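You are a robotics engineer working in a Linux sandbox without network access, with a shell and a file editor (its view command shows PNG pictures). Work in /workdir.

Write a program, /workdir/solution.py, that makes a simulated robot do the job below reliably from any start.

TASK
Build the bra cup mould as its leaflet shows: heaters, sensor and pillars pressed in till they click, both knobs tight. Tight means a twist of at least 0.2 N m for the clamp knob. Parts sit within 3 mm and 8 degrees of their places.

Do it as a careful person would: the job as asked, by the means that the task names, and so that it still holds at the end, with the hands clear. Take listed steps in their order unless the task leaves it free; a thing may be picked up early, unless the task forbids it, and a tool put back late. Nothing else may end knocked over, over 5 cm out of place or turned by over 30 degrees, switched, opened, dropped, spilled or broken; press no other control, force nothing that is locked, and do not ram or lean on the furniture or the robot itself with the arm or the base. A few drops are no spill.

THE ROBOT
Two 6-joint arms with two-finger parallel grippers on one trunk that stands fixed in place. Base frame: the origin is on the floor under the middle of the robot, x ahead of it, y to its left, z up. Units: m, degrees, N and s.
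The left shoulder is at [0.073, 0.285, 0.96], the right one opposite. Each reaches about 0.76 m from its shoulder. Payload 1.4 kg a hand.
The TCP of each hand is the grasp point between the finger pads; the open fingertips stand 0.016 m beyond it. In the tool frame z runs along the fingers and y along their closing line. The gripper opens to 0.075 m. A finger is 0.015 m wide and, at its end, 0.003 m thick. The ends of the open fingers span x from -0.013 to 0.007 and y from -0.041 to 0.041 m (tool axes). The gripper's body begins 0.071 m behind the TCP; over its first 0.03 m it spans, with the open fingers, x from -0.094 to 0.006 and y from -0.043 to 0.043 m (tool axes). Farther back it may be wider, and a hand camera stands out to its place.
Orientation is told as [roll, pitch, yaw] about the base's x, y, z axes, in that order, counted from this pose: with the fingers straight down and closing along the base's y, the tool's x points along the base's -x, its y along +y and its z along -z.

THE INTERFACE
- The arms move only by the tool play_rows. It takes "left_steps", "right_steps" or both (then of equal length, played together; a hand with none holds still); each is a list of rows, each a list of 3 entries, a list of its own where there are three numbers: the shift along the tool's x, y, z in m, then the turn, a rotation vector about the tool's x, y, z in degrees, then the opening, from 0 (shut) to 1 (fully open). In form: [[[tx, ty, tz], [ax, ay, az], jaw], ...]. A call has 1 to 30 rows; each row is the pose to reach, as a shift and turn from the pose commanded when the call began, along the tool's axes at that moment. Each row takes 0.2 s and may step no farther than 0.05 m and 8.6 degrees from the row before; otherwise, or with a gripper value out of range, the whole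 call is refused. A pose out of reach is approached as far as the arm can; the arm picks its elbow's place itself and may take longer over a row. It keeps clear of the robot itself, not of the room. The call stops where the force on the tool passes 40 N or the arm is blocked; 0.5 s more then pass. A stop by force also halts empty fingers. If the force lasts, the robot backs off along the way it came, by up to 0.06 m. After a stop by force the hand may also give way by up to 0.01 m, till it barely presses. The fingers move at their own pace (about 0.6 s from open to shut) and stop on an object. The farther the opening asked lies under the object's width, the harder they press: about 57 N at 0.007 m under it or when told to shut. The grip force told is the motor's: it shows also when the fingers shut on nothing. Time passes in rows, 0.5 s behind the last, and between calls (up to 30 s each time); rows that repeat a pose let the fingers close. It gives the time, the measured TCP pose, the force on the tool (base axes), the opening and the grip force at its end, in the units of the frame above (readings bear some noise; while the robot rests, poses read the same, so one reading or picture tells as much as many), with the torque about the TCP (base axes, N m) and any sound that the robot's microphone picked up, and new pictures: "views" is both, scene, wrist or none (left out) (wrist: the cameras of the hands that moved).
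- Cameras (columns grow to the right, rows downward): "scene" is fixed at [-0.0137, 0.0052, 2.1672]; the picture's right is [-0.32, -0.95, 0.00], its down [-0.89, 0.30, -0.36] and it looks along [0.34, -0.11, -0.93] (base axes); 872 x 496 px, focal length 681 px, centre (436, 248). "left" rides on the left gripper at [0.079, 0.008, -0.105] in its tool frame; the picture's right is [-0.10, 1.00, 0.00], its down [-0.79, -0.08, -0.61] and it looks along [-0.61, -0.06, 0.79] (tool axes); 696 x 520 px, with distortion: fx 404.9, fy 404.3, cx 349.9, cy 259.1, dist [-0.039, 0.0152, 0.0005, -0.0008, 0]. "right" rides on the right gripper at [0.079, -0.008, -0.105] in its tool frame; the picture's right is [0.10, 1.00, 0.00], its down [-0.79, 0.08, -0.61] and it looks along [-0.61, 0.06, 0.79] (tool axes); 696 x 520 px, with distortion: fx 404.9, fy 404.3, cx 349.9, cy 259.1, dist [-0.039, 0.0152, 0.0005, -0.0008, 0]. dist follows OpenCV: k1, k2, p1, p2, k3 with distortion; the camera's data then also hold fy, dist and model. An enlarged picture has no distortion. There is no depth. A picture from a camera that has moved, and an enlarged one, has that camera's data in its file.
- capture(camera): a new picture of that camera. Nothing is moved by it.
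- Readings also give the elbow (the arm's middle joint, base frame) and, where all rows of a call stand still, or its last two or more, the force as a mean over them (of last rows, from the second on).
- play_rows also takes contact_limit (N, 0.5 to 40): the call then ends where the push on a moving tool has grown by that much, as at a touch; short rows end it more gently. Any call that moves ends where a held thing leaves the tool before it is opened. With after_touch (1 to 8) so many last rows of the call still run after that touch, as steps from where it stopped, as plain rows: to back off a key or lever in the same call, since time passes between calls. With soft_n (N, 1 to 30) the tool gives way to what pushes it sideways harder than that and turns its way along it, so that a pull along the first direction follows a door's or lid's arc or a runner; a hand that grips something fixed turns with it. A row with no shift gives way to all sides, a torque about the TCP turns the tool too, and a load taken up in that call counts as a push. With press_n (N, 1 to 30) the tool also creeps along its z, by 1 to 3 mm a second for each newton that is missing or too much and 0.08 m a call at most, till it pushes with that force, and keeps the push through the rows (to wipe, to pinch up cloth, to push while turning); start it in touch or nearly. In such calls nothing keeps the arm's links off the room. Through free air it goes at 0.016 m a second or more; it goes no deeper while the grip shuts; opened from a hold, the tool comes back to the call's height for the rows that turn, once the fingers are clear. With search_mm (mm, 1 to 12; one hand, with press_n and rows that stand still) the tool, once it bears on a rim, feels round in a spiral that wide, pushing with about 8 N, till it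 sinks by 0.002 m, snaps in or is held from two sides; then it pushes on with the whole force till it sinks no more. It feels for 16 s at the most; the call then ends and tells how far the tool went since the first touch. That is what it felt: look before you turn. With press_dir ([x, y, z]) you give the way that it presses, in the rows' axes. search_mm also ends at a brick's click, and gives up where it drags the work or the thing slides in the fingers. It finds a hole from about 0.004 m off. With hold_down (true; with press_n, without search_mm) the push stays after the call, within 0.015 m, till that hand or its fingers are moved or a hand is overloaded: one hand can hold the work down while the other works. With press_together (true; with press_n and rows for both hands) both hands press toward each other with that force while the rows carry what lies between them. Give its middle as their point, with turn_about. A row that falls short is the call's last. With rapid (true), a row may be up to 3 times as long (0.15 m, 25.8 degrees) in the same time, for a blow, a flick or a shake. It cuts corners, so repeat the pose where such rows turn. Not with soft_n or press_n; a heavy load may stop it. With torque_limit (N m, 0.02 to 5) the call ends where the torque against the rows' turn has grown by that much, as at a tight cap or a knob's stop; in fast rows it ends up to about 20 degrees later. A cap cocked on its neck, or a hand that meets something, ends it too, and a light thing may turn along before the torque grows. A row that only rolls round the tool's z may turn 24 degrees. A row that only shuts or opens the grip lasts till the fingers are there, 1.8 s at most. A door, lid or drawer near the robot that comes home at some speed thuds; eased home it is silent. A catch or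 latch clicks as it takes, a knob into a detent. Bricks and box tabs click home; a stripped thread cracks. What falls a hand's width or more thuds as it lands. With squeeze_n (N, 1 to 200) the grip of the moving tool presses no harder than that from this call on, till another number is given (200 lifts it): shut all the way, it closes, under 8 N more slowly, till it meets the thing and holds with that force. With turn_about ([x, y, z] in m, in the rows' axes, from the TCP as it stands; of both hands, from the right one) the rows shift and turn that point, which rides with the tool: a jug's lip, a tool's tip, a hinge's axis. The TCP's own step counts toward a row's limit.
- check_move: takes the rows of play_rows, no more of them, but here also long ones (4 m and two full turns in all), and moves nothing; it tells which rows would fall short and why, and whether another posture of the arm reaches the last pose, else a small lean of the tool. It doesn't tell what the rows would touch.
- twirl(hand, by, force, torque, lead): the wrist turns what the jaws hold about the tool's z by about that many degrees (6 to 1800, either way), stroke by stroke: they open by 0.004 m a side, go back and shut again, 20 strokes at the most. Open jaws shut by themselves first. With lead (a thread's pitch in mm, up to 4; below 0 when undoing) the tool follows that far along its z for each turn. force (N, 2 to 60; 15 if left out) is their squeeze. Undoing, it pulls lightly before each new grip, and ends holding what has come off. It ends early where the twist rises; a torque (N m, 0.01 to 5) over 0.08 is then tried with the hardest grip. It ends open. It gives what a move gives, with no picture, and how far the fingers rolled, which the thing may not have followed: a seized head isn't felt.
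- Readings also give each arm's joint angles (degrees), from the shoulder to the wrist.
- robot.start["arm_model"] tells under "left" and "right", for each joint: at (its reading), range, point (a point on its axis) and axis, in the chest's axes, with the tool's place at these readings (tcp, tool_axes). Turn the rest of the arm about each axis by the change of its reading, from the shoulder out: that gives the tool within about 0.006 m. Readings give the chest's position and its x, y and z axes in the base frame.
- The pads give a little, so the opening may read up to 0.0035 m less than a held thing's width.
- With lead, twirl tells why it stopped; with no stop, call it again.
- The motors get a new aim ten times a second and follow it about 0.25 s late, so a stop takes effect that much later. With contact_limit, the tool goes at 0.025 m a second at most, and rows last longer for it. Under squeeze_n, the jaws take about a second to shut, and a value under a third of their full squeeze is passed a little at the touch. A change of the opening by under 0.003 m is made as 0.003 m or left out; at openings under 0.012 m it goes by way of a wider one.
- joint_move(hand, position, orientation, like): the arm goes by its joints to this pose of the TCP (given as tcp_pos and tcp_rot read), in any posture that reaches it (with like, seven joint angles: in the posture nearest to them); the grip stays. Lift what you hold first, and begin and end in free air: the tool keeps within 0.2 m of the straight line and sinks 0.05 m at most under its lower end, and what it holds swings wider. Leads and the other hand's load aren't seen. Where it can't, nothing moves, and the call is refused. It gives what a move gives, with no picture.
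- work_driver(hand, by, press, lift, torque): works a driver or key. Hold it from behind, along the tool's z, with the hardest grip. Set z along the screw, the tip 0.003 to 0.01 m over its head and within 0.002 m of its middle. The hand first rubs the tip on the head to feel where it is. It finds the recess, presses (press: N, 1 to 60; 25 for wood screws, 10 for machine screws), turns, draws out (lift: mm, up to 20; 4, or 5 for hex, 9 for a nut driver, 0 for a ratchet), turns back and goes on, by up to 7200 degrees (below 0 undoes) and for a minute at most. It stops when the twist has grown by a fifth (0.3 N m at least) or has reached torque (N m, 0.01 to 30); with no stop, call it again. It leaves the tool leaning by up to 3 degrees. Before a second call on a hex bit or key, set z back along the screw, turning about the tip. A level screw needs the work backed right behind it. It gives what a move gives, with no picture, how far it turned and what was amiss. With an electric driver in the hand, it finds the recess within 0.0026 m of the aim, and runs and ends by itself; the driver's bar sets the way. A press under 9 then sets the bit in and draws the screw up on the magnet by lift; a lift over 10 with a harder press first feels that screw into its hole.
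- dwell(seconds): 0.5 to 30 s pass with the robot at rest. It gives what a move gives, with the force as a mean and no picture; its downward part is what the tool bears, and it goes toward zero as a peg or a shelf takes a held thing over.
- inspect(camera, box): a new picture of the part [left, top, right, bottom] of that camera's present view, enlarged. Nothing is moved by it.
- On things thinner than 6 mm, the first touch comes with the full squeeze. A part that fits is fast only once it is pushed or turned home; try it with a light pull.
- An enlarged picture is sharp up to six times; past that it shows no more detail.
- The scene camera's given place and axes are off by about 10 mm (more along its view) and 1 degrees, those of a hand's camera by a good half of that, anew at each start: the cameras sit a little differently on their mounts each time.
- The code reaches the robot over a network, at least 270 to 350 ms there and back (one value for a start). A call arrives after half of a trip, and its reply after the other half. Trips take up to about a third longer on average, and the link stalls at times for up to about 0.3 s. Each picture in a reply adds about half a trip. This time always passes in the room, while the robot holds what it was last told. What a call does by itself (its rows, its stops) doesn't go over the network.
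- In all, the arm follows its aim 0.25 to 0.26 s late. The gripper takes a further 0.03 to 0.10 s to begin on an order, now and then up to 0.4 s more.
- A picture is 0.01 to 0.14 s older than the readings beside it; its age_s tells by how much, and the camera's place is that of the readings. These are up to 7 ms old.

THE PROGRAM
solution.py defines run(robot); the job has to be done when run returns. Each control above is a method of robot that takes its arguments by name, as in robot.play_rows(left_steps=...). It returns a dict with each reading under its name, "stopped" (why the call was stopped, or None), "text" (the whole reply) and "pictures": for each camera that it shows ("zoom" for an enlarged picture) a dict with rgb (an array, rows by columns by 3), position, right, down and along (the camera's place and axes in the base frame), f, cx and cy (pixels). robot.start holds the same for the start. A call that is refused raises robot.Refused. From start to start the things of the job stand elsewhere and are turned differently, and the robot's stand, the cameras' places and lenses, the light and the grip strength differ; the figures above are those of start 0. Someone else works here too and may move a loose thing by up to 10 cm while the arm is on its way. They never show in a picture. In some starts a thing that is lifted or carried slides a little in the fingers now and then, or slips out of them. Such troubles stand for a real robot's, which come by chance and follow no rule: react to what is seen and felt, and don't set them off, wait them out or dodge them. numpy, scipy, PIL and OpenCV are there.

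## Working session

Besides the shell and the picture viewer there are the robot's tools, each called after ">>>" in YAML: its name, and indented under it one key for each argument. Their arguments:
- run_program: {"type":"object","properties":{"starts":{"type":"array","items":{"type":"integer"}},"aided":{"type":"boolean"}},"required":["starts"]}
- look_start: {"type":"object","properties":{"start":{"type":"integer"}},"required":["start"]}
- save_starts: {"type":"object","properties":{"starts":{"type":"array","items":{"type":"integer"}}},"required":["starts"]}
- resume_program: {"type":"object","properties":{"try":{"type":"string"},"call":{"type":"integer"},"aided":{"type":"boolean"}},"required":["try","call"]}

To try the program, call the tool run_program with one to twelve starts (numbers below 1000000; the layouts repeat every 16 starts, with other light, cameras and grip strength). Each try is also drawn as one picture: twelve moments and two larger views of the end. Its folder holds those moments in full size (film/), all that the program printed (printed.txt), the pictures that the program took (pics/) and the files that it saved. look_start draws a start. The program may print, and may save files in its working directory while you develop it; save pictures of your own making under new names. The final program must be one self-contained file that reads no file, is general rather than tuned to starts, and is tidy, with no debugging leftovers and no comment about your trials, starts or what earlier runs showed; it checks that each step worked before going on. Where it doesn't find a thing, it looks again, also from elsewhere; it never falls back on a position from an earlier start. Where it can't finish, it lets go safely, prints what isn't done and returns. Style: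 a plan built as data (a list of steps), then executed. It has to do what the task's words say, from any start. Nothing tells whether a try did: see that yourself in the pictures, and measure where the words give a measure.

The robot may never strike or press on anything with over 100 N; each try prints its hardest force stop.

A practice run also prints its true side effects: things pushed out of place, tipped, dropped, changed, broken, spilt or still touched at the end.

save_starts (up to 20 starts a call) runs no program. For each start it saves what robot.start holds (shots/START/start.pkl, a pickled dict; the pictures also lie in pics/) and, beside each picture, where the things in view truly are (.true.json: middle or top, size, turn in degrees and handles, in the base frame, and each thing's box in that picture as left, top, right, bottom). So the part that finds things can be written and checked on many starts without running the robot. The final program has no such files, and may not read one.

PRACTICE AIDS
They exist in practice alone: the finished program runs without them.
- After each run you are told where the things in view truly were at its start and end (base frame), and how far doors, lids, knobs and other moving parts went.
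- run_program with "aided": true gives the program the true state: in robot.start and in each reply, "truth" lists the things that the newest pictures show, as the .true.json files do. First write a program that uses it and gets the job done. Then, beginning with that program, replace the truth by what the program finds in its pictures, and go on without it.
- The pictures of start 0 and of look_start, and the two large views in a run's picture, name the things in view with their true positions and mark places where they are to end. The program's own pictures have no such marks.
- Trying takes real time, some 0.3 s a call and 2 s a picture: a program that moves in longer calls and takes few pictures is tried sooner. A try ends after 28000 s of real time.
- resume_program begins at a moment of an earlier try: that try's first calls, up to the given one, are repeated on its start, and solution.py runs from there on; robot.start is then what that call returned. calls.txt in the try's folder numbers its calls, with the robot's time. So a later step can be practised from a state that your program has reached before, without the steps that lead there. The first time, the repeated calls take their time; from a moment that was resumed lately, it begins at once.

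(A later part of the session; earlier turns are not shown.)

```bash
cd /workdir; cat dev/src/60_bench.py
```

```text
# ------------------------------------------------------------------ the bench


class Bench:
    """What is known of the work table, and how the arms move over it and look at it."""

    def __init__(self, robot):
        self.arms = [Arm(robot, side) for side in ("right", "left")]
        self.mould = self.table = None
        self.front = -0.2
        self.leaflet = Solids()
        self.unknown = box((0.22, 1.2), (-1.0, 0.7), (TABLE, 0.85))
        self.things = []
        self.spots = self.bare = self.rack_home = None
        self.table_tones = {arm.side: [] for arm in self.arms}
        self.last_pictures = {}
        self.chance = np.random.default_rng(0)
        self.setbacks, self.troubled = 0, False

    @property
    def time(self):
        return max(arm.reply["time"] for arm in self.arms)

    def loose(self, kind):
        return [thing for thing in self.things if thing.kind is kind and not thing.done]

    def fitted(self, kind):
        return sum(thing.kind is kind and thing.done for thing in self.things)

    @contextlib.contextmanager
    def supposing(self, without=(), more=()):
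        """For a while, take it that some things are gone and others are there."""
        things = self.things
        self.things = [thing for thing in things if thing not in without] + list(more)
        try:
            yield
        finally:
            self.things = things

    def guests(self, host):
        return [thing for thing in self.things if thing.host is host]

    def solids(self, without=()):
        """Everything on the table."""
        return sum((thing.solids for thing in self.things if thing not in without and not self.holder(thing)), self.leaflet)

    def holder(self, thing):
        return next((arm for arm in self.arms if arm.held is thing), None)

    def other(self, arm):
        return self.arms[arm is self.arms[0]]

    def nearest_arm(self, point):
        """The arm to look at a point with: a near one, and rather the one that is at work."""
        return min(self.arms, key=lambda arm: np.linalg.norm(point - arm.base[:3, 3]) + 0.12 * self.folded(arm))

    def folded(self, arm):
        return np.abs(arm.joints - arm.rest).max() < 8 * DEG

    def obstacles(self, arm, without=()):
        """All but the table top that this arm has to keep off."""
        edge = min(0.18, self.table[0, 3] + self.front - 0.05) if self.mould else 0.18
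        platform = box((-0.2, edge), (-0.47, 0.47), (0.835, 0.9))
        solids = TRUNK + platform + berth(self.other(arm), self.other(arm).rest) + self.unknown + self.solids(without)
        return solids + NEIGHBOURS.at(self.table) if self.mould else solids

    def on_table(self, points, margin=0.0):
        x, y, _ = apply(inverse(self.table), points).T
        return (x > self.front + margin) & (x < self.front + TABLE_DEPTH - margin) & (y > margin - 0.68) & (y < 0.51 - margin)

    def set_pose(self, thing, T):
        """Note a thing's pose; what sits in it goes along."""
        for guest in self.guests(thing):
            guest.pose = T @ inverse(thing.pose) @ guest.pose
        thing.pose = T

    def shape_of(self, host):
        """A host with what sits in it; a spring there only hides things."""
        shape = host.kind.shape
        for guest in self.guests(host):
            part = Shape(SPRING.shape.solids) if guest.kind is SPRING else guest.kind.shape
            shape = shape.plus(part, (inverse(host.pose) @ guest.pose)[:3, 3])
        return shape

    # ---- moving

    def travel(self, arm, goals, opening=None):
        """Take an arm through free air to the first of some postures that it can get to."""
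        self.fold(self.other(arm))
        self.steer(arm, goals, arm.opening if opening is None else opening)

    def fold(self, arm):
        if not self.folded(arm):
            self.steer(arm, [arm.rest], arm.opening)

    def back_off(self, arm, opening):
        """Where an empty hand, or its fingers on their way to an opening, would be close to something, draw it away."""
        solids, present = self.obstacles(arm), hand_balls(arm, arm.opening)
        sweep = np.vstack([present, hand_balls(arm, (arm.opening + opening) / 2), hand_balls(arm, opening)])
        if clearance(arm, arm.joints[None], solids, sweep)[0] < 0.01 or lowest(arm, arm.joints, sweep) < TABLE + 0.015:
            ends = [raised(arm.tool @ shift(z=-back * MM), up * MM) for back, up in ((0, 50), (30, 30), (55, 0), (15, 15))]
            paths = [path for end in ends if arm.room(path := arm.solve(between(arm.tool, end, 5))).min() > 0]
            merits = [np.sum(np.minimum(clearance(arm, path, solids, sweep), 0.01) + 3 * np.minimum(clearance(arm, path, solids, present), 0.004))
                      for path in paths]
            if paths:
                with contextlib.suppress(Trouble):
                    arm.follow(paths[np.argmax(merits)])

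    def steer(self, arm, goals, opening):
        if abs(opening - arm.opening) > 5 * MM:
            self.back_off(arm, opening)
        balls, other = laden_balls(arm, max(arm.width, opening)), self.other(arm)
        solids = self.obstacles(arm) + (Solids() if self.folded(other) else berth(other, other.joints))
        for goal in goals[:6]:
            if arm.lost:
                arm.resync()
            path = route(arm, arm.joints, goal, solids, balls, self.chance)
            if path is not None:
                arm.opening = opening
                try:
                    return arm.follow(path)
                except Trouble:
                    if arm.miss(arm.base @ forward(goal)) < 16 * MM and (holds(arm) or not arm.held):
                        return arm.resync()
                    if arm.held:
                        raise
        raise Trouble(f"the {arm.side} arm finds no free way")

    def views_of(self, arm, point, nearest):
        """Postures from which the camera looks down at a point, from about as near as told."""
        for farther in (0.0, 0.05, 0.1, 0.2):
            q = viewpoints(arm, [point], (nearest, nearest + 0.04 + farther), (0, 45 + 100 * farther), self.obstacles(arm), self.chance)
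            if len(q) > 20:
                break
        return q

    def view(self, arm, thing, nearest, whim=0.0, like=None):
        """A picture of a thing from a steep and free place, in a posture like the present or a given one, but for a whim."""
        q = self.views_of(arm, thing.middle, nearest)
        like = (arm.joints if like is None else like) + whim * self.chance.normal(size=6)
        cameras = arm.base @ forward(q) @ arm.mount
        others = self.solids([thing, thing.host, *self.guests(thing)])
        hidden = np.mean([others.hide(cameras[:, :3, 3], point, -3 * MM)
                          for point in apply(thing.pose, np.outer([0.2, 0.8], thing.kind.length * Z))], 0)
        end_on = (thing.kind is PILLAR) * (np.abs(unit(cameras[:, :3, 3] - thing.middle) @ thing.pose[:3, 2]) > np.cos(20 * DEG))
        self.travel(arm, q[np.argsort(np.linalg.norm(q - like, axis=1) + 2 * cameras[:, 2, 2] + 3 * hidden + 2 * end_on)], FULL_OPENING)
        return self.look(arm)

    def look(self, arm):
        picture = arm.look().cover(hand_solids(arm.width).at(arm.tool))
        keep(picture, f"p{arm.robot.n}")  # dev
        return picture

    def watch(self, arm, host, point):
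        """An enlarged picture, set right by a host, of a point where an arm works; the resting arm takes it, if it can."""
        watcher = self.other(arm)
        wide = self.last_pictures[watcher.side].at(watcher.tool @ watcher.mount)
        middle, size = wide.project(point), np.array(wide.rgb.shape[1::-1])
        if not (self.folded(watcher) and wide.sees(middle) and np.linalg.norm(point - wide.eye) < 1.0):
            return []
        half = size * np.clip(0.1 / np.linalg.norm(point - wide.eye), 0.1, 0.2)
        middle = np.clip(middle, half, size - half)
        screen = arm_solids(arm, arm.joints, hand_solids(arm.width)) + hand_solids(watcher.width).at(watcher.tool)
        picture = watcher.zoom(np.r_[middle - half, middle + half]).cover(screen)
        keep(picture, f"p{arm.robot.n}")  # dev
        return self.set_right(picture, host, held_solids(arm))

    def fit_host(self, host, picture, others, axes=None):
        """Fit the plate or a rack where it is thought to be, or up to 2 cm from there along the first two of some axes."""
        shape, others = self.shape_of(host), self.solids([host] + self.guests(host)) + others
        if axes is None:
            return fit_outline([picture], shape, host.pose, freedom([3, 3, 1.5], [0.2, 0.2, 0.8]), 6 * MM, others)
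        offsets = np.stack(grid(*[np.arange(-20, 21, 2) * MM] * 2, [0.0]), 1) @ axes.T
        guess = search_outline([picture], shape, host.pose[None], offsets, 1.5 * MM, 1)[0][1]
        return fit_outline([picture], shape, guess, freedom([3, 3, 3], [0.4, 0.4, 0.8]), 3 * MM, others)

    def set_right(self, picture, host, others):
        """The picture with its camera placed so that a host shows where it is known to be; none, where it does not show."""
        fit = self.fit_host(host, picture, others, picture.place[:3, :3])
        log("watch", host.kind.name, round(fit.support, 2), fit.count, mm(difference(fit.pose, host.pose)))  # dev
        if fit.support < (0.35 if fit.count > 300 else 0.4) or fit.count < 60:
            return []
        return [picture.at(host.pose @ inverse(fit.pose) @ picture.place).cover(picture.screen)]

    # ---- calibrating on the plate

    def see_plate(self, picture, slack):
        """The plate's pose as its holes show in this picture, or None."""
        holes = np.multiply(PLATE_HOLES, MM)
        T, matched = match_holes(picture, holes, PLATE_TOP, slack, self.mould.pose if self.mould else None)
        if len(matched) < 5:
            return None
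        points = np.c_[holes[list(matched), :2], np.zeros(len(matched))]
        pixels, twists = np.array(list(matched.values())), freedom([30] * 3, [5] * 3)
        amounts = least_squares(lambda a: np.r_[(picture.project(apply(moved(T, twists @ a), points)) - pixels).ravel(), a],
                                np.zeros(6), loss="soft_l1").x
        fit = fit_outline([picture], PLATE.shape, moved(T, twists @ amounts), freedom([5] * 3, [1.5] * 3), 3 * MM)
        return fit.pose if fit.support > 0.55 else None

    def find_plate(self, arm):
        for x, y in ((0.52, -0.07), (0.45, -0.2), (0.62, -0.1), (0.45, 0.05)) * 2:
            q = viewpoints(arm, [(x, y, PLATE_TOP)], (0.38, 0.44), (15, 45), self.obstacles(arm), self.chance)
            if len(q):
                self.travel(arm, q[np.abs(q - arm.joints).sum(1).argsort()])
                picture = self.look(arm)
                T = self.see_plate(picture, 0.2)
                if T is not None:
                    self.mould = Thing(PLATE, flat(T, PLATE_TOP), sure=True, done=True)
                    self.things.append(self.mould)
                    arm.calibrate(self.mould.pose @ inverse(T) @ picture.place)
                    self.centre_on(arm)
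                    return
        raise Trouble("the plate is not in sight")

    def centre_on(self, arm):
        """Shift and turn the world frame so that this arm's base lies where the robot tells it."""
        change = flat(arm.given_base) @ inverse(flat(arm.base @ rot("z", arm.errors[6])))
        self.mould.pose = change @ self.mould.pose
        arm.views = [(joints, change @ place) for joints, place in arm.views]
        arm.calibrate(arm.views.pop()[1])
        self.table, self.leaflet = self.mould.pose, WIDE_LEAFLET.at(self.mould.pose)

    def calibrate(self, arm, count=9):
        """Look at the plate from postures that differ much and fit the arm's errors; give the pictures."""
        taken, pictures = [arm.joints], []
        for attempt in range(2 * count):
            q = self.views_of(arm, self.mould.middle, 0.36 - 0.035 * min(len(arm.views), 3))
            novelty = np.linalg.norm((q[:, None] - taken) * [2, 1, 1, 1, 1, 0.5], axis=2).min(1)
            steep = -(arm.base @ forward(q) @ arm.mount)[:, 2, 2]
            self.travel(arm, q[np.argsort(-novelty if arm.views else 0.3 * np.abs(q[:, 4]) - steep - attempt * novelty)])
            taken.append(arm.joints)
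            picture = self.look(arm)
            T = self.see_plate(picture, 0.2 if len(arm.views) < 3 else 0.06)
            log(arm.side, attempt, None if T is None else mm(difference(T, self.mould.pose)))  # dev
            if T is not None:
                arm.calibrate(self.mould.pose @ inverse(T) @ picture.place)
                pictures.append(picture)
                if arm is self.arms[0]:
                    self.centre_on(arm)
            if len(arm.views) >= count:
                break
        if len(pictures) < 5:
            raise Trouble(f"the {arm.side} camera does not make out the plate")
        self.last_pictures[arm.side] = pictures[-1]
        arm.rest = watching_posture(arm, self.mould.middle + 0.02 * Z)
        return [p.at(place).cover(p.screen.at(place @ inverse(p.place)))
                for p, (_, place) in zip(pictures, arm.views[-len(pictures):])]

    def find_leaflet(self, pictures):
        """Place the leaflet, and by it the table's edges."""
        offsets = np.stack(grid(np.arange(-0.05, 0.051, 0.004), np.arange(-0.08, 0.081, 0.005), [0.0]), 1)
        plate = flat(self.mould.pose, TABLE)
        guesses = search_outline(pictures, LEAFLET, plate @ shift(0.148) @ rot("z", np.arange(-10, 11) * DEG), offsets, 3 * MM, 3)
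        fit = max((fit_outline(pictures, LEAFLET, T, freedom([3, 3, 1], [0.1, 1, 0.7]), 4 * MM) for _, T in guesses),
                  key=lambda fit: fit.support)
        log("leaflet", fit.support, fit.count, mm(difference(fit.pose, self.mould.pose)))  # dev
        if fit.support > 0.4:
            self.leaflet = LEAFLET.solids.at(flat(fit.pose, TABLE))
        self.front = (inverse(plate) @ fit.pose)[0, 3] - LEAFLET_SETBACK
        spots = np.stack(grid(np.arange(0.1, 1.1, 0.015), np.arange(-1.0, 0.7, 0.015), [TABLE]), 1)
        self.spots = spots[self.on_table(spots, -0.03) & (self.leaflet.distance(spots) > 0.005)]
        self.bare = np.zeros(len(self.spots))

    # ---- finding the parts

    def sight(self, picture, eye, axes):
        """How well a camera like this picture's would show each spot of the table from a place."""
        rays = self.spots + 0.015 * Z - eye
        length = np.linalg.norm(rays, axis=1)
        pixels = picture.project(picture.eye + rays @ axes @ picture.place[:3, :3].T)
        return (picture.sees(pixels) * picture.sample(picture.open_view, pixels[None])[0]
                * np.clip((-rays[:, 2] / length - 0.35) / 0.35, 0, 1) * np.clip((0.6 - length) / 0.17, 0, 1))

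    def scan(self, need, least):
        """Pictures from the places that show most of the spots that need a look."""
        need = need * (self.solids().distance(self.spots + 0.01 * Z) > 0)
        arm = min(self.arms, key=self.folded)
        for _ in range(24):
            options = []
            for hand in (arm, self.other(arm)) if need.max() > 0.3 else ():
                q = viewpoints(hand, self.spots[need > 0.3], (0.3, 0.45), (0, 48), self.obstacles(hand), self.chance)
                for joints, camera in zip(q, hand.base @ forward(q) @ hand.mount):
                    gain = np.minimum(need, self.sight(self.last_pictures[hand.side], camera[:3, 3], camera[:3, :3])).sum()
                    options.append((gain / (1 + 0.08 * np.abs(joints - hand.joints).sum() + 0.6 * (hand is not arm)), hand, joints))
            if not options or max(option[0] for option in options) < least:
                return
            options.sort(key=lambda option: -option[0])
            arm = options[0][1]
            self.travel(arm, [joints for _, hand, joints in options if hand is arm], FULL_OPENING)
            picture = self.look(arm)
            shown = self.sight(picture, picture.eye, picture.place[:3, :3])
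            hidden = self.solids().hide(self.spots + 0.01 * Z, picture.eye)
            need = np.maximum(0, need - shown * np.where(hidden, 0.4, 1.0))
            self.note_table(picture, arm, (shown > 0) & ~hidden)
            yield picture

    def note_table(self, picture, arm, shown):
        """Learn the table's colour, and which of its spots are bare."""
        cells = self.spots[:, None] + np.stack(grid([-5, 0, 5], [-5, 0, 5], [0]), 1) * MM
        tones = picture.sample(picture.tone, picture.project(cells))
        self.table_tones[arm.side].append(tones[shown & self.on_table(self.spots, 0.02) & (np.ptp(tones[:, 4], axis=1) < 0.35), 4])
        known = np.concatenate(self.table_tones[arm.side])
        if len(known):
            arm.table_tone[:] = np.median(known, 0)
        hue = np.sort(np.ptp(tones - arm.table_tone, axis=2), 1)[:, -3]
        self.bare += shown * np.where(hue < 0.12, 1.0, -1.0)

    def note(self, thing, others):
        """Note a sighted thing, unless it lies in something or is known better already."""
        hull = np.r_[skin(thing.solids), [thing.middle]]
        twins = [twin for twin in self.things if twin.kind is thing.kind
                 and (twin.solids.distance(hull).min() < -1.5 * MM or np.linalg.norm(twin.middle - thing.middle) < 0.7 * thing.kind.size)]
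        if ((thing.host or np.mean(others.distance(hull) < -3 * MM) < 0.02)
                and all(twin.merit < thing.merit and not twin.sure for twin in twins)):
            self.things = [other for other in self.things if other not in twins] + [thing]

    def detect(self, picture, kind, level=TABLE, witnesses=()):
        """Note the things of a kind that a picture shows on a level. The dark hole for a die is not taken for a knob."""
        others = self.solids(self.loose(kind) + (self.loose(DIE_RACK) if kind is DIE else self.loose(DIE) * (kind is DIE_RACK)))
        holes = [seat.pose[:2, 3] for host in [self.mould, *self.loose(DIE_RACK)] for seat in self.seats(host, DIE) if kind is KNOB]
        points = seeds(picture, kind, level)
        points = points[self.on_table(points, -0.04)]
        if kind.tint:
            points = points[(others.distance(points) > 2 * MM) & ~others.hide(points, picture.eye)]
        if level > TABLE:
            points = points[others.distance(points * [1, 1, 0] + level * Z) < (2 if kind.tint else 40) * MM]
        for fit in sightings(picture, kind, level, points[:24] if kind.tint and kind is not DIE else points, others):
            thing = Thing(kind, rested(kind, fit.pose) if kind.small else fit.pose)
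            middle = thing.middle[None] * [1, 1, 0] + level * Z
            if kind is PILLAR:
                likely = like_pillar(picture, fit) and (self.on_table(middle, 0.025) if level == TABLE else others.distance(middle) < 5 * MM)[0]
            else:
                likely = fit.good and (fit.colour > 0.4 or not kind.patch) and self.on_table(middle, -0.015)[0]
            if likely and all(np.linalg.norm(thing.middle[:2] - hole) > 0.025 for hole in holes):
                thing.merit = borne_out([witness for witness in witnesses if witness is not picture], kind, fit, others)
                self.note(thing, others)

    def detect_seated(self, picture, kind):
        """Note the things of a kind that a picture shows in seats that were taken to be free."""
        for host in [host for host in self.things if (host.kind, kind) in SEATS]:
            for seat in self.seats(host, kind) if self.place_host(host, picture) else ():
                others = self.solids()
                fit = fit_thing([picture], kind, raised(seat.pose, 1.5 * MM), freedom([1, 1, 3], [2, 2, 0.5]), 4 * MM, others)
                if fit.good and (fit.colour > 0.4 or not kind.patch or kind is HEATER and fit.merit > PLAIN):
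                    self.note(Thing(kind, seat.pose, fit.merit, host, placed=host is self.mould and self.chance.random() < 0.7), others)

    def surroundings(self, thing):
        """What may hide a thing in a picture."""
        return self.solids([thing] + (self.loose(DIE_RACK) if thing.kind is DIE else []))

    def place_host(self, host, picture, others=None):
        """Correct the pose of the plate or a rack by a picture; tell whether it shows there."""
        fit = self.fit_host(host, picture, others or Solids())
        if not fit.good and fit.count > 100:
            rival = self.fit_host(host, picture, others or Solids(), np.eye(3))
            fit = rival if rival.good and rival.count > 100 else fit
        log("host", host.kind.name, round(fit.support, 2), fit.count, mm(difference(fit.pose, host.pose)))  # dev
        shows = fit.support > 0.45 and fit.count > 30
        if shows:
            self.set_pose(host, fit.pose)
        return shows

    def locate(self, host):
        """Find the plate or a rack anew after it has moved."""
        arm, shape = self.nearest_arm(host.middle), self.shape_of(host)
        others = self.solids([host] + self.guests(host))
        offsets = np.stack(grid(*[np.arange(-0.114, 0.115, 0.006)] * 2, [0.0]), 1)
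        for attempt in range(4):
            turn = 180 if attempt and host is not self.mould else 42
            poses = flat(host.pose, TABLE + host.kind.rests[0][0] * MM) @ rot("z", np.arange(-turn, turn + 1, 3) * DEG)
            picture = self.view(arm, host, 0.3 + 0.02 * attempt, attempt)
            fits = [fit_outline([picture], shape, T, slack_of(host.kind), 7 * MM, others)
                    for _, T in search_outline([picture], shape, poses, offsets, 4 * MM, 5)]
            fit = max(fits, key=lambda fit: fit.merit)
            log("locate", host.kind.name, round(fit.support, 2), fit.count, mm(difference(fit.pose, host.pose)))  # dev
            unmoved = np.linalg.norm(difference(fit.pose, host.pose) * np.repeat([1, 0.1], 3)) < 0.015
            if fit.support > 0.7 - 0.06 * attempt - 0.15 * unmoved and fit.count > 80:
                host.lost = False
                return self.set_pose(host, fit.pose)
        raise Trouble(f"the {host.kind.name} is not in sight")

    def recheck(self, thing, pictures):
        """Correct a thing's pose by close pictures; tell whether the last one shows it there."""
        kind, others, picture = thing.kind, self.surroundings(thing), pictures[-1]
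        if thing.host:
            if not self.place_host(thing.host, picture) and len(pictures) == 1 and thing.host is not self.mould:
                thing.host.lost = True
                raise Trouble(f"the {thing.host.kind.name} is not where it was")
            fit = fit_thing([picture], kind, thing.pose, freedom([1.5, 1.5, 2 if kind in SNAPS else 0.5], [0.5] * 3), 3 * MM, others)
        else:
            fit = refit(pictures, kind, thing.pose, others)
            for guess in sightings(picture, kind, thing.level, thing.middle[None], others)[:3] if kind.round else ():
                rival = refit(pictures, kind, guess.pose, others, tries=1)
                if rival.merit > 1.15 * fit.merit and (rival.count > fit.count / 2 or not fit.good):
                    fit = rival
            if kind is PILLAR:
                fit.pose = likelier_way_round(fit.pose, thing.pose)
        last = fit_thing([picture], kind, fit.pose, 0.5 * slack_of(kind), 3 * MM, others)
        log("recheck", kind.name, round(fit.support, 2), round(last.support, 2), last.count, round(last.colour, 2), mm(difference(fit.pose, thing.pose)))  # dev
        shows = last.support > (0.4 if len(pictures) == 1 else 0.2)
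        if kind is PILLAR and not thing.sure:
            shows = last.good if thing.host else like_pillar(picture, last)
        if shows:
            thing.sure, thing.pose = True, rested(kind, fit.pose) if kind.small and not thing.host else fit.pose
            thing.sunk = np.clip(1.3 * (thing.middle[2] - (fit.pose @ shift(z=kind.middle))[2, 3] - 1.5 * MM), 0, 6 * MM)
        return shows

    def missing(self, kind):
        return kind.count - sum(thing.kind is kind and thing.sure for thing in self.things)

    def sift(self, kind, trust, ghosts):
        """Keep the best sighted things of a kind; those with less merit than is trusted have to show from near too."""
        for thing in sorted([thing for thing in self.loose(kind) if not thing.sure], key=lambda thing: -thing.merit):
            if self.missing(kind) > 0 and sum(np.linalg.norm(thing.middle - ghost) < 0.01 for ghost in ghosts) < 2:
                thing.sure = thing.merit > trust or self.recheck(thing, [self.view(self.nearest_arm(thing.middle), thing, 0.17 + kind.size, 0.3)])
                log("sift", kind.name, round(thing.merit, 2), thing.sure, (thing.middle / MM).round())  # dev
            if not thing.sure:
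                ghosts.append(thing.middle)
                self.things.remove(thing)

    def survey(self):
        """Look over the whole table, and again for what is missing."""
        pictures = list(self.scan(np.ones(len(self.spots)), 6))
        for kind in (RACK, FRAME, DIE, DIE_RACK, SPRING, KNOB, SENSOR, HEATER):
            for picture in pictures if self.missing(kind) > 0 else ():
                self.detect(picture, kind, witnesses=pictures)
            for thing in self.loose(kind) if not kind.round else ():
                thing.pose = refit(pictures, kind, thing.pose, self.solids(self.loose(kind))).pose
            self.sift(kind, PLAIN, [])
            if kind is DIE_RACK:
                self.unknown = Solids()
            else:
                self.search(kind)
            for rack in self.loose(RACK) if self.rack_home is None else ():
                self.rack_home = rack.pose
                self.things += [Thing(PILLAR, seat.pose, host=rack, sure=True) for seat in self.seats(rack, PILLAR)]
        log("survey", len(pictures), [(t.kind.name, round(t.merit, 2), (t.middle / MM).round()) for t in self.things])  # dev

    def search(self, kind, near=None):
        """Look for the missing things of a kind: first round a place, if one is given, then all over."""
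        distance = np.linalg.norm(self.spots[:, :2] - near[:2], axis=1) if near is not None else np.full(len(self.spots), np.inf)
        ghosts = []
        for need, least in ((distance < 0.15, 2), (distance >= 0, 8), (distance < 0.25, 2)):
            for picture in self.scan(1.0 * need, least) if self.missing(kind) > 0 else ():
                self.detect_seated(picture, kind)
                for level in (TABLE, PLATE_TOP, FRAME_TOP)[:2 + self.fitted(FRAME) if kind in PARTS else 1]:
                    self.detect(picture, kind, level)
                self.sift(kind, np.inf, ghosts)
                if self.missing(kind) <= 0:
                    return

    def seats(self, host, kind):
        """The host's seats for a kind that are still free."""
        places, height, depth = SEATS[host.kind, kind]
        seats = [Place(shift(x * MM, y * MM, height * MM), depth * MM, host) for x, y in places]
        taken = [guest for guest in self.guests(host) if guest.kind is kind or host is not self.mould]
        return [seat for seat in seats if all(np.linalg.norm((guest.pose - seat.pose)[:2, 3]) > 0.01 for guest in taken)]
```

```bash
cd /workdir; cat dev/src/40_models.py; cat tmp/ms.py; python3 tmp/ms.py | tail -60; cat dev/exp20.py
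```

```text
# ------------------------------------------------------------------ the parts


def rectangle(x, y, z):
    corners = [(x, y, z), (-x, y, z), (-x, -y, z), (x, -y, z)]
    return list(zip(corners, corners[1:] + corners[:1]))


def slab(x, y, z, holes=(), dark=1):
    """A block from its half sizes and its range in z, with (x, y, radius) holes; all in mm."""
    x, y, z = x * MM, y * MM, np.multiply(z, MM)
    return Shape(box((-x, x), (-y, y), z), [(a * MM, b * MM, z[1], r * MM, dark, 0) for a, b, r in holes],
                 lines=rectangle(x, y, z[1]))


def turned(profile, rings):
    """A round body from its (radius, z) profile and the (radius, z, bevel) rings that show, in mm."""
    shape = Shape(Solids(), [np.multiply((0, 0, z, r, 0, bevel), MM) for r, z, bevel in rings])
    for (r0, z0), (r1, z1) in itertools.pairwise(np.multiply(profile, MM)):
        if z1 > z0 + 2.5 * MM:
            shape.cones.append((0, 0, z0, r0, z1, r1))
        if z1 > z0:
            steps = np.linspace((r0, z0), (r1, z1), int(abs(r1 - r0) / (4 * MM)) + 2)
            for low, high in itertools.pairwise(steps):
                shape.solids += cylinder(min(low[0], high[0]), (low[1], high[1]))
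    return shape


def headed(pin, head):
    """A pin with a head, from their radii in mm."""
    return turned([(pin - 0.7, 0), (pin, 1), (pin, 17), (head, 17), (head, 35.5), (head - 1.4, 37)],
                  [(pin, 0, -0.9), (pin, 17, 0), (head, 17, 0), (head, 37, 1.4)])


@dataclass
class Grasp:
    """The tool's pose on a part, the width held, the opening beforehand and a cost.

    A grasp that is not firm serves only to move a part over the table.
    """
    pose: np.ndarray
    width: float
    opening: float
    cost: float = 0.0
    firm: bool = True


def pinch(at, lean, bite, width, cost=0.0, play=16):
    """Fingers that lean about their closing line and reach past a point by bite; in mm and degrees."""
    T = at @ tool_axes(0, lean * DEG) @ shift(-1.0 * MM, 0, (bite - 16) * MM)
    return Grasp(T, width * MM, min((width + play) * MM, FULL_OPENING), cost)


def low_bite(depth, tilt):
    """The bite that takes the fingertips' lowest corner a depth below the point, at a tilt."""
    return (depth - 6 * abs(np.sin(tilt * DEG))) / np.cos(tilt * DEG)


def rod_grasps(radius, height, bite, lying_height):
    """Grasps of a round part: from above while it stands, and by the fingertips while it lies."""
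    grasps = []
    for play, cost in ((16, 0.0), (9, 0.4)):
        grasps += [pinch(shift(z=height * MM), lean, bite, 2 * radius, cost, play) for lean in (-30, -15, 0, 15, 30, 40, 50, 58)]
        grasps += [pinch(shift(z=lying_height * MM), lean, low_bite(radius - 1.2, abs(lean) - 90), 2 * radius, cost + 0.3, play)
                   for lean in (-115, -90, -65, -45, -37, 56, 70, 90, 115, 143)]
    return grasps


def rest_pose(height, tilt, spot):
    """A part tilted by some degrees, with the point spot of its axis at a height; in mm."""
    return shift(z=height * MM) @ rot("y", tilt * DEG) @ shift(z=-spot * MM)


@dataclass(eq=False)
class Kind:
    """A kind of thing: how it looks, how it may lie about and how it may be held.

    tint names its colour and size is how wide that shows. rests tell its poses on a level surface, and
    symmetry by how many degrees it may be turned about its axis. patch is a part of it by whose colour
    it is told from other things: that colour, and a radius and two heights in mm. lean is by how many
    degrees it may lean and still go into a seat.
    """
    name: str
    count: int
    shape: Shape
    tint: str
    size: float
    rests: list
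    grasps: list = field(default_factory=list)
    squeeze: float = 200
    mass: float = 0.0
    symmetry: int = 15
    patch: tuple = ()
    lean: int = 8

    @property
    def round(self):
        return self.symmetry < 180

    @property
    def small(self):
        return self.size < 0.03

    @property
    def middle(self):
        return self.rests[0][2] * MM

    @property
    def radius(self):
        return self.shape.solids.halves[:, 0].max()

    @property
    def length(self):
        return np.max(self.shape.solids.poses[:, 2, 3] + self.shape.solids.halves[:, 2])

    @property
    def spread(self):
        """How widely and in what steps its outline is sought round a first guess, in mm."""
        return (32, 4) if not self.tint else (4.5, 2.25) if self.small else (20, 5) if self.round else (72, 8)

    def looks(self, pictures, point):
        """The pictures and the shape by which it is sought at a point: from near, a spring's coil would mislead."""
        if self is SPRING and min(picture.pixel_size(point) for picture in pictures) < 0.65 * MM:
            return [picture.blue_things for picture in pictures], SPRING_SHADOW
        return pictures, self.shape

    @property
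    def spins(self):
        return rot("z", np.arange(0, 360, self.symmetry) * DEG)


PLATE_TOP = TABLE + 21 * MM
FRAME_TOP = PLATE_TOP + 52 * MM
PILLAR_HOLES = [(62, 122), (62, -122), (-62, 122), (-62, -122)]
HEATER_HOLES = [(66, 64), (66, -64), (-66, 64), (-66, -64)]
DIE_HOLES = [(0, -64), (0, 64)]
SENSOR_HOLES = [(-30, 0)]
STUDS = [(62, 0), (-62, 0)]
PLATE_HOLES = [(*at, radius) for holes, radius in ((PILLAR_HOLES, 6), (HEATER_HOLES, 5.1), (DIE_HOLES, 15.2), (SENSOR_HOLES, 3.1))
               for at in holes]
STUD = turned([(4, 0), (4, 65), (3, 66)], [(4, 66, 1)])
PLATE = Kind("plate", 1, slab(80, 138, (-21, 0), PLATE_HOLES).plus(STUD, (62 * MM, 0, 0)).plus(STUD, (-62 * MM, 0, 0)), "", 0.16,
             [(21, 0, 0)], symmetry=360)
HEATER = Kind("heater", 4, headed(5, 8), "white", 14 * MM,
              [(8, 90, 27), (10, 180, 27)], rod_grasps(8, 29, 6, 27), patch=("brass", 3, 3, 15))
SENSOR = Kind("sensor", 1, headed(3, 6.5), "yellow", 12 * MM,
              [(6.5, 90, 27), (10, 180, 27)], rod_grasps(6.5, 29, 6, 27), patch=("yellow", 4, 19, 35))
PILLAR = Kind("pillar", 4, turned([(4, 0), (6, 2), (6, 83), (4, 85)], [(6, 0, -2), (6, 83, 0), (4, 85, 0)]), "", 12 * MM,
              [(6, 90, 42.5), (42.5, 0, 42.5)], rod_grasps(6, 66, 13, 58), mass=0.07, lean=4)
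END_FOR_END = shift(z=PILLAR.length) @ rot("x", np.pi)  # a pillar looks the same this way round, but clicks by its foot only
SPRING = Kind("spring", 4, turned([(10, 0), (10, 46)], [(10, 0, 0), (10, 46, 0), (6.6, 46, 0)]), "blue", 18 * MM,
              [(23, 0, 23), (10, 90, 23)], rod_grasps(10, 35, 9, 30), squeeze=25, patch=("blue", 8, 3, 44), lean=12)
SPRING_SHADOW = replace(turned([(9.8, 2), (9.8, 43)], [(9.8, 2, 0), (9.8, 43, 0)]), shadow=True)
KNOB = Kind("knob", 2, turned([(9, 0), (9, 4), (14, 4), (14, 14)], [(14, 4, 0), (14, 14, 0), (4.3, 14, 0)]), "black", 22 * MM,
            [(10, 0, 10)], [pinch(shift(z=11 * MM), lean, low_bite(9, lean), 28, cost, play)
                           for play, cost in ((16, 0.0), (9, 0.4)) for lean in (-20, -10, 0, 10, 20, 30, 36, 40, 42, 44, 47, 53)],
            patch=("dark", 9, 6, 12), lean=4)
DIE = Kind("die", 2, turned([(14.7, 0), (14.7, 11), (26, 14.5), (41, 27.5), (49.5, 41), (52, 56)], [(52, 56, 0), (46.8, 56, 0)]), "steel", 0.07,
           [(30, 0, 28), (40, 0, 28), (31, 22, 28), (30, 43, 28)],
           [pinch(shift(0, side * 48 * MM, 48 * MM) @ rot("x", -side * 10 * DEG), lean, 10, 7, max(0, -1 - lean / 10), 20)
            for side in (-1, 1) for lean in range(-40, 51, 10)], mass=0.2, lean=20)
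FRAME_HOLES = [(*at, radius) for holes, radius in ((PILLAR_HOLES, 6.5), (STUDS, 4.9), (DIE_HOLES, 48.4)) for at in holes]
FRAME = Kind("frame", 1, slab(80, 138, (0, 6), FRAME_HOLES, 0).plus(slab(23, 7.5, (6, 28)), (0, 0, 0)), "red", 0.16,
             [(6, 0, 6), (18, 0, 6)],
             [pinch(shift(z=19 * MM) @ rot("z", turn * DEG), lean, low_bite(10, lean), width, cost)
              for turn, width, cost in ((0, 15, 0.0), (90, 46, 0.3)) for lean in range(-30, 51, 10)], mass=0.4, symmetry=180, lean=4)
RACK_PILLARS = [(35, y) for y in (100, 50, 0, -50)]
RACK_HOLES = {HEATER: [(-35, y) for y in (100, 50, 0, -50)], SENSOR: [(0, -100)], PILLAR: RACK_PILLARS}
RACK = Kind("rack", 1, slab(60, 125, (-22, 0), [(*at, 6.15) for at in RACK_HOLES[HEATER]] + [(0, -100, 4.1)]), "wood", 0.12,
            [(22, 0, 0)], symmetry=360)
DIE_RACK = Kind("die rack", 1, slab(41, 120, (-22, 0), [(0, -70, 16.5), (0, 70, 16.5)]), "wood", 0.07,
                [(22, 0, 0)], symmetry=360)
# Seats in a host: their places, the height of the part's lowest tip there and how deep it goes, in mm.
SEATS = {(PLATE, HEATER): (HEATER_HOLES, -17, 17), (PLATE, SENSOR): (SENSOR_HOLES, -17, 17),
         (PLATE, PILLAR): (PILLAR_HOLES, -16, 16), (PLATE, DIE): (DIE_HOLES, -10, 10),
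         (PLATE, SPRING): (PILLAR_HOLES, 0, 69), (PLATE, FRAME): ([(0, 0)], 46, 23), (PLATE, KNOB): (STUDS, 59.5, 7),
         (RACK, HEATER): (RACK_HOLES[HEATER], -17, 17), (RACK, SENSOR): (RACK_HOLES[SENSOR], -17, 17),
         (RACK, PILLAR): (RACK_PILLARS, -17.5, 17.5), (DIE_RACK, DIE): ([(0, -70), (0, 70)], -10, 10)}
SNAPS = (HEATER, SENSOR, PILLAR)
PARTS = (HEATER, SENSOR, PILLAR, DIE, SPRING, FRAME, KNOB)

# The leaflet stands on the middle of its foot. Its edges and ruled lines run between (y, z) ends, in mm.
LEAFLET_SETBACK, TABLE_DEPTH = 0.385, 0.595
LEAFLET_LEAN = rot("y", 29.5 * DEG)
LEAFLET_LINES = ([[(y, low), (y, 260)] for y, low in ((-210, 0), (-101, 96), (0, 8), (101, 96), (210, 0))]
                 + [[(-210, z), (210, z)] for z in (0, 96, 185)] + [[(-41, 12), (-41, 80)], [(-41, 80), (-158, 80)]])
LEAFLET = Shape(box((0, 0.15), (-0.21, 0.21), (0, 0.3)).at(LEAFLET_LEAN),
                lines=[apply(LEAFLET_LEAN, np.c_[[0, 0], ends] * MM) for ends in LEAFLET_LINES])
# What the arms keep off round the table, seen from the plate: other work, a shelf and a column.
NEIGHBOURS = (box((-0.4, 0.5), (-1.3, -0.69), (-0.1, 0.19)) + box((0.37, 0.9), (-1.3, 1.0), (-0.1, 0.2))
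              + box((-0.035, 0.6), (0.535, 1.0), (-0.7, 1.2)))
WIDE_LEAFLET = box((0, 0.15), (-0.28, 0.28), (0, 0.3)).at(shift(0.11, 0, -0.021) @ LEAFLET_LEAN)
TRUNK = box((-0.3, 0.1), (-0.1, 0.1), (0.0, 1.6)) + cylinder(0.08, (0.9, 1.04), 0.06, 0.3) + cylinder(0.08, (0.9, 1.04), 0.06, -0.3)
import re,glob,numpy as np
for f in sorted(glob.glob('runs/04[789]*/log.txt')+glob.glob('runs/05*/log.txt')):
    L=open(f).read().split('\n')
    for i,l in enumerate(L):
        if l.startswith('seize') and l.split()[1] in ('heater','sensor','spring','knob','pillar'):
            g=next((x for x in L[i+1:i+3] if x.startswith('   #')),'')
            m=re.search(r'#(\d+).* ([lr]) n\d+ p\[(.*?)\].* w([\d.]+) g([\d.]+)',g)
            if not m: continue
            pre=re.search(r' w([\d.]+)',L[i-1]); 
            p=np.array(eval(m[3])); r=np.hypot(p[0]-.06,p[1]-(.3 if m[2]=='l' else -.3))
            if float(m[5])<18 and l.split()[1]!='spring' or l.split()[1]=='spring' and float(m[5])<18:
                out='ok'
                for x in L[i+1:i+40]:
                    if x.startswith('put'): break
                    if x.startswith('TROUBLE'): out=x.split(':')[1][:40]+('LEFT' if 'left the tool' in x else ''); break
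                print(f[5:-8],m[1],l.split()[1],f'r{r:.3f}',l[l.index('tilt'):],'open',pre and round(float(pre[1])*1000),'w',round(float(m[4])*1000,1),l[l.index('['):l.index(']')].split()[:4],out)
048_start16 276 heater r0.588 tilt 25 open 52 w 36.4 ['[-1.2', '-0.3', '0.2', '-0.'] ok
048_start16 336 sensor r0.660 tilt 43 open 47 w 36.4 ['[-0.2', '0.2', '-2.4', '-0.1'] ok
048_start17 253 heater r0.567 tilt 22 open 52 w 36.1 ['[', '1.2', '-0.2', '0.7'] ok
048_start18 233 heater r0.387 tilt 14 open 51 w 36.2 ['[-0.5', '-0.4', '1.2', '0.3'] ok
048_start25 157 heater r0.662 tilt 51 open 52 w 36.4 ['[-1.2', '-0.1', '-0.7', '-0.3'] ok
048_start25 330 heater r0.585 tilt 35 open 52 w 36.4 ['[-0.4', '-1.', '0.9', '0.1'] ok
048_start27 213 heater r0.465 tilt 7 open 47 w 36.0 ['[', '0.6', '-0.6', '-0.9'] ok
048_start27 256 heater r0.594 tilt 26 open 52 w 36.5 ['[-0.4', '0.', '0.5', '-0.'] ok
048_start28 137 heater r0.677 tilt 54 open 27 w 15.2 ['[-2.7', '-1.3', '-0.7', '0.'] ok
048_start31 146 sensor r0.484 tilt 5 open 52 w 20.8 ['[', '1.', '-1.8', '-4.7'] ok
048_start31 332 heater r0.555 tilt 23 open 51 w 36.0 ['[', '0.4', '-0.8', '0.3'] ok
048_start31 548 heater r0.578 tilt 21 open 46 w 36.0 ['[-2.3', '-0.1', '2.6', '-0.'] ok
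049_start19 128 heater r0.691 tilt 46 open 44 w 0.0 ['[', '1.3', '-0.9', '1.2']  the fingers missed the heater @ fetch_s
049_start19 151 heater r0.681 tilt 55 open 27 w 14.8 ['[', '0.7', '-2.8', '-1.3'] ok
049_start19 281 heater r0.614 tilt 30 open 48 w 36.9 ['[-1.4', '0.1', '1.8', '0.1'] ok
049_start22 248 heater r0.186 tilt 24 open 52 w 36.2 ['[', '0.7', '-0.1', '0.4'] ok
049_start22 307 heater r0.584 tilt 27 open 48 w 36.6 ['[', '0.1', '-0.3', '0.4'] ok
049_start22 346 sensor r0.528 tilt 14 open 47 w 36.2 ['[', '0.4', '0.5', '1.6'] ok
049_start23 255 heater r0.518 tilt 25 open 46 w 36.0 ['[', '0.1', '0.2', '-0.'] ok
049_start23 294 sensor r0.562 tilt 22 open 29 w 12.0 ['[', '0.3', '-1.7', '0.2'] ok
049_start24 336 heater r0.571 tilt 24 open 50 w 36.0 ['[-0.5', '0.8', '0.3', '-0.2'] ok
049_start25 164 heater r0.661 tilt 47 open 47 w 36.4 ['[', '0.5', '0.5', '-0.4'] ok
049_start25 314 heater r0.584 tilt 30 open 51 w 36.0 ['[', '0.9', '0.2', '1.3'] ok
049_start25 607 spring r0.700 tilt 56 open 29 w 20.2 ['[', '0.9', '-0.2', '-0.3'] ok
049_start26 128 heater r0.351 tilt 33 open 52 w 36.3 ['[', '1.9', '1.3', '1.4'] ok
049_start26 280 heater r0.533 tilt 20 open 47 w 36.8 ['[', '1.7', '0.8', '0.3'] ok
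049_start30 152 spring r0.699 tilt 57 open 29 w 19.5 ['[', '2.', '-0.7', '1.'] ok
049_start31 120 sensor r0.474 tilt 1 open 49 w 48.8 ['[', '3.5', '4.2', '-4.']  the hand does not get to the sensor @ f
049_start31 139 sensor r0.485 tilt 33 open 46 w 12.0 ['[', '0.3', '3.', '2.9'] ok
049_start31 237 heater r0.576 tilt 33 open 52 w 36.0 ['[-1.7', '-0.3', '0.1', '0.3'] ok
049_start31 276 heater r0.551 tilt 22 open 48 w 36.8 ['[', '0.1', '0.5', '1.3'] ok
049_start32 161 heater r0.692 tilt 51 open 42 w 22.3 ['[-1.6', '-2.5', '-0.5', '0.1'] ok
049_start32 179 heater r0.687 tilt 54 open 49 w 15.1 ['[', '3.1', '0.3', '2.'] ok
049_start32 342 sensor r0.662 tilt 48 open 47 w 36.1 ['[', '0.7', '-0.7', '-1.2'] ok
049_start61 283 sensor r0.623 tilt 29 open 53 w 36.3 ['[-2.6', '1.6', '-2.4', '0.'] ok
050_start3 324 pillar r0.555 tilt 16 open 24 w 12.1 ['[-2.1', '-1.4', '2.9', '0.']  the pillar has slipped out (injected) @
050_start3 372 pillar r0.314 tilt 0 open 28 w 28.5 ['[', '-0.3', '-1.', '-19.9']  the hand does not get to the pillar @ f
050_start6 221 spring r0.456 tilt 1 open 34 w 20.5 ['[', '0.2', '0.4', '-0.'] ok
050_start7 271 spring r0.538 tilt 24 open 62 w 46.3 ['[-0.5', '-0.1', '0.1', '0.3'] ok
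051_start33 312 heater r0.565 tilt 25 open 47 w 36.3 ['[-0.6', '0.5', '-0.8', '-0.1'] ok
051_start39 310 heater r0.516 tilt 16 open 53 w 36.8 ['[-1.6', '1.7', '-1.2', '-0.2'] ok
051_start39 358 sensor r0.571 tilt 30 open 51 w 36.0 ['[-1.5', '0.2', '-0.9', '-0.1'] ok
051_start41 155 heater r0.660 tilt 45 open 49 w 37.0 ['[', '0.2', '-1.2', '-0.5'] ok
051_start41 312 heater r0.585 tilt 27 open 48 w 36.7 ['[', '0.6', '0.4', '0.7'] ok
051_start41 661 spring r0.700 tilt 55 open 34 w 20.6 ['[-0.3', '0.4', '-1.3', '0.1']  the right arm was stoppedLEFT
051_start42 119 heater r0.351 tilt 25 open 52 w 36.5 ['[', '1.8', '2.6', '0.9'] ok
051_start43 228 heater r0.465 tilt 16 open 53 w 36.6 ['[', '2.5', '-1.3', '-1.7'] ok
051_start43 270 heater r0.594 tilt 29 open 47 w 36.6 ['[-0.1', '-0.4', '-0.5', '0.1'] ok
051_start44 138 heater r0.674 tilt 53 open 33 w 15.2 ['[-1.5', '-0.1', '-0.', '0.4']  the heater has slipped out (injected) @
051_start44 288 heater r0.666 tilt 49 open 34 w 15.0 ['[', '0.7', '-0.2', '-0.1'] ok
051_start46 651 spring r0.700 tilt 56 open 34 w 19.6 ['[-3.7', '-0.6', '1.1', '0.1'] ok
051_start47 139 sensor r0.482 tilt 1 open 47 w 20.4 ['[-1.5', '-0.8', '-3.9', '0.2'] ok
051_start47 245 heater r0.572 tilt 19 open 52 w 36.1 ['[-0.7', '-0.4', '0.4', '0.1'] ok
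051_start47 291 heater r0.550 tilt 21 open 47 w 36.8 ['[', '0.8', '-1.7', '3.1'] ok
051_start48 166 heater r0.684 tilt 54 open 42 w 0.6 ['[-0.6', '-1.', '0.1', '0.2']  the fingers missed the heater @ fetch_s
051_start48 198 heater r0.689 tilt 50 open 44 w 15.4 ['[', '1.5', '0.5', '0.5'] ok
051_start56 154 heater r0.579 tilt 23 open 53 w 36.7 ['[', '0.7', '-0.6', '1.'] ok
051_start56 383 heater r0.640 tilt 48 open 49 w 37.0 ['[', '1.5', '-0.3', '-0.9'] ok
052_start48 150 heater r0.679 tilt 52 open 48 w 22.3 ['[', '0.1', '0.6', '-0.3']  the right arm was stoppedLEFT
052_start48 170 heater r0.689 tilt 52 open 47 w 0.0 ['[-0.8', '-1.9', '-2.4', '-0.']  the fingers missed the heater @ fetch_s
def run(robot):
    watchdog(8500)
    tap = Tap(robot)
    go(Bench(tap), tap)
```

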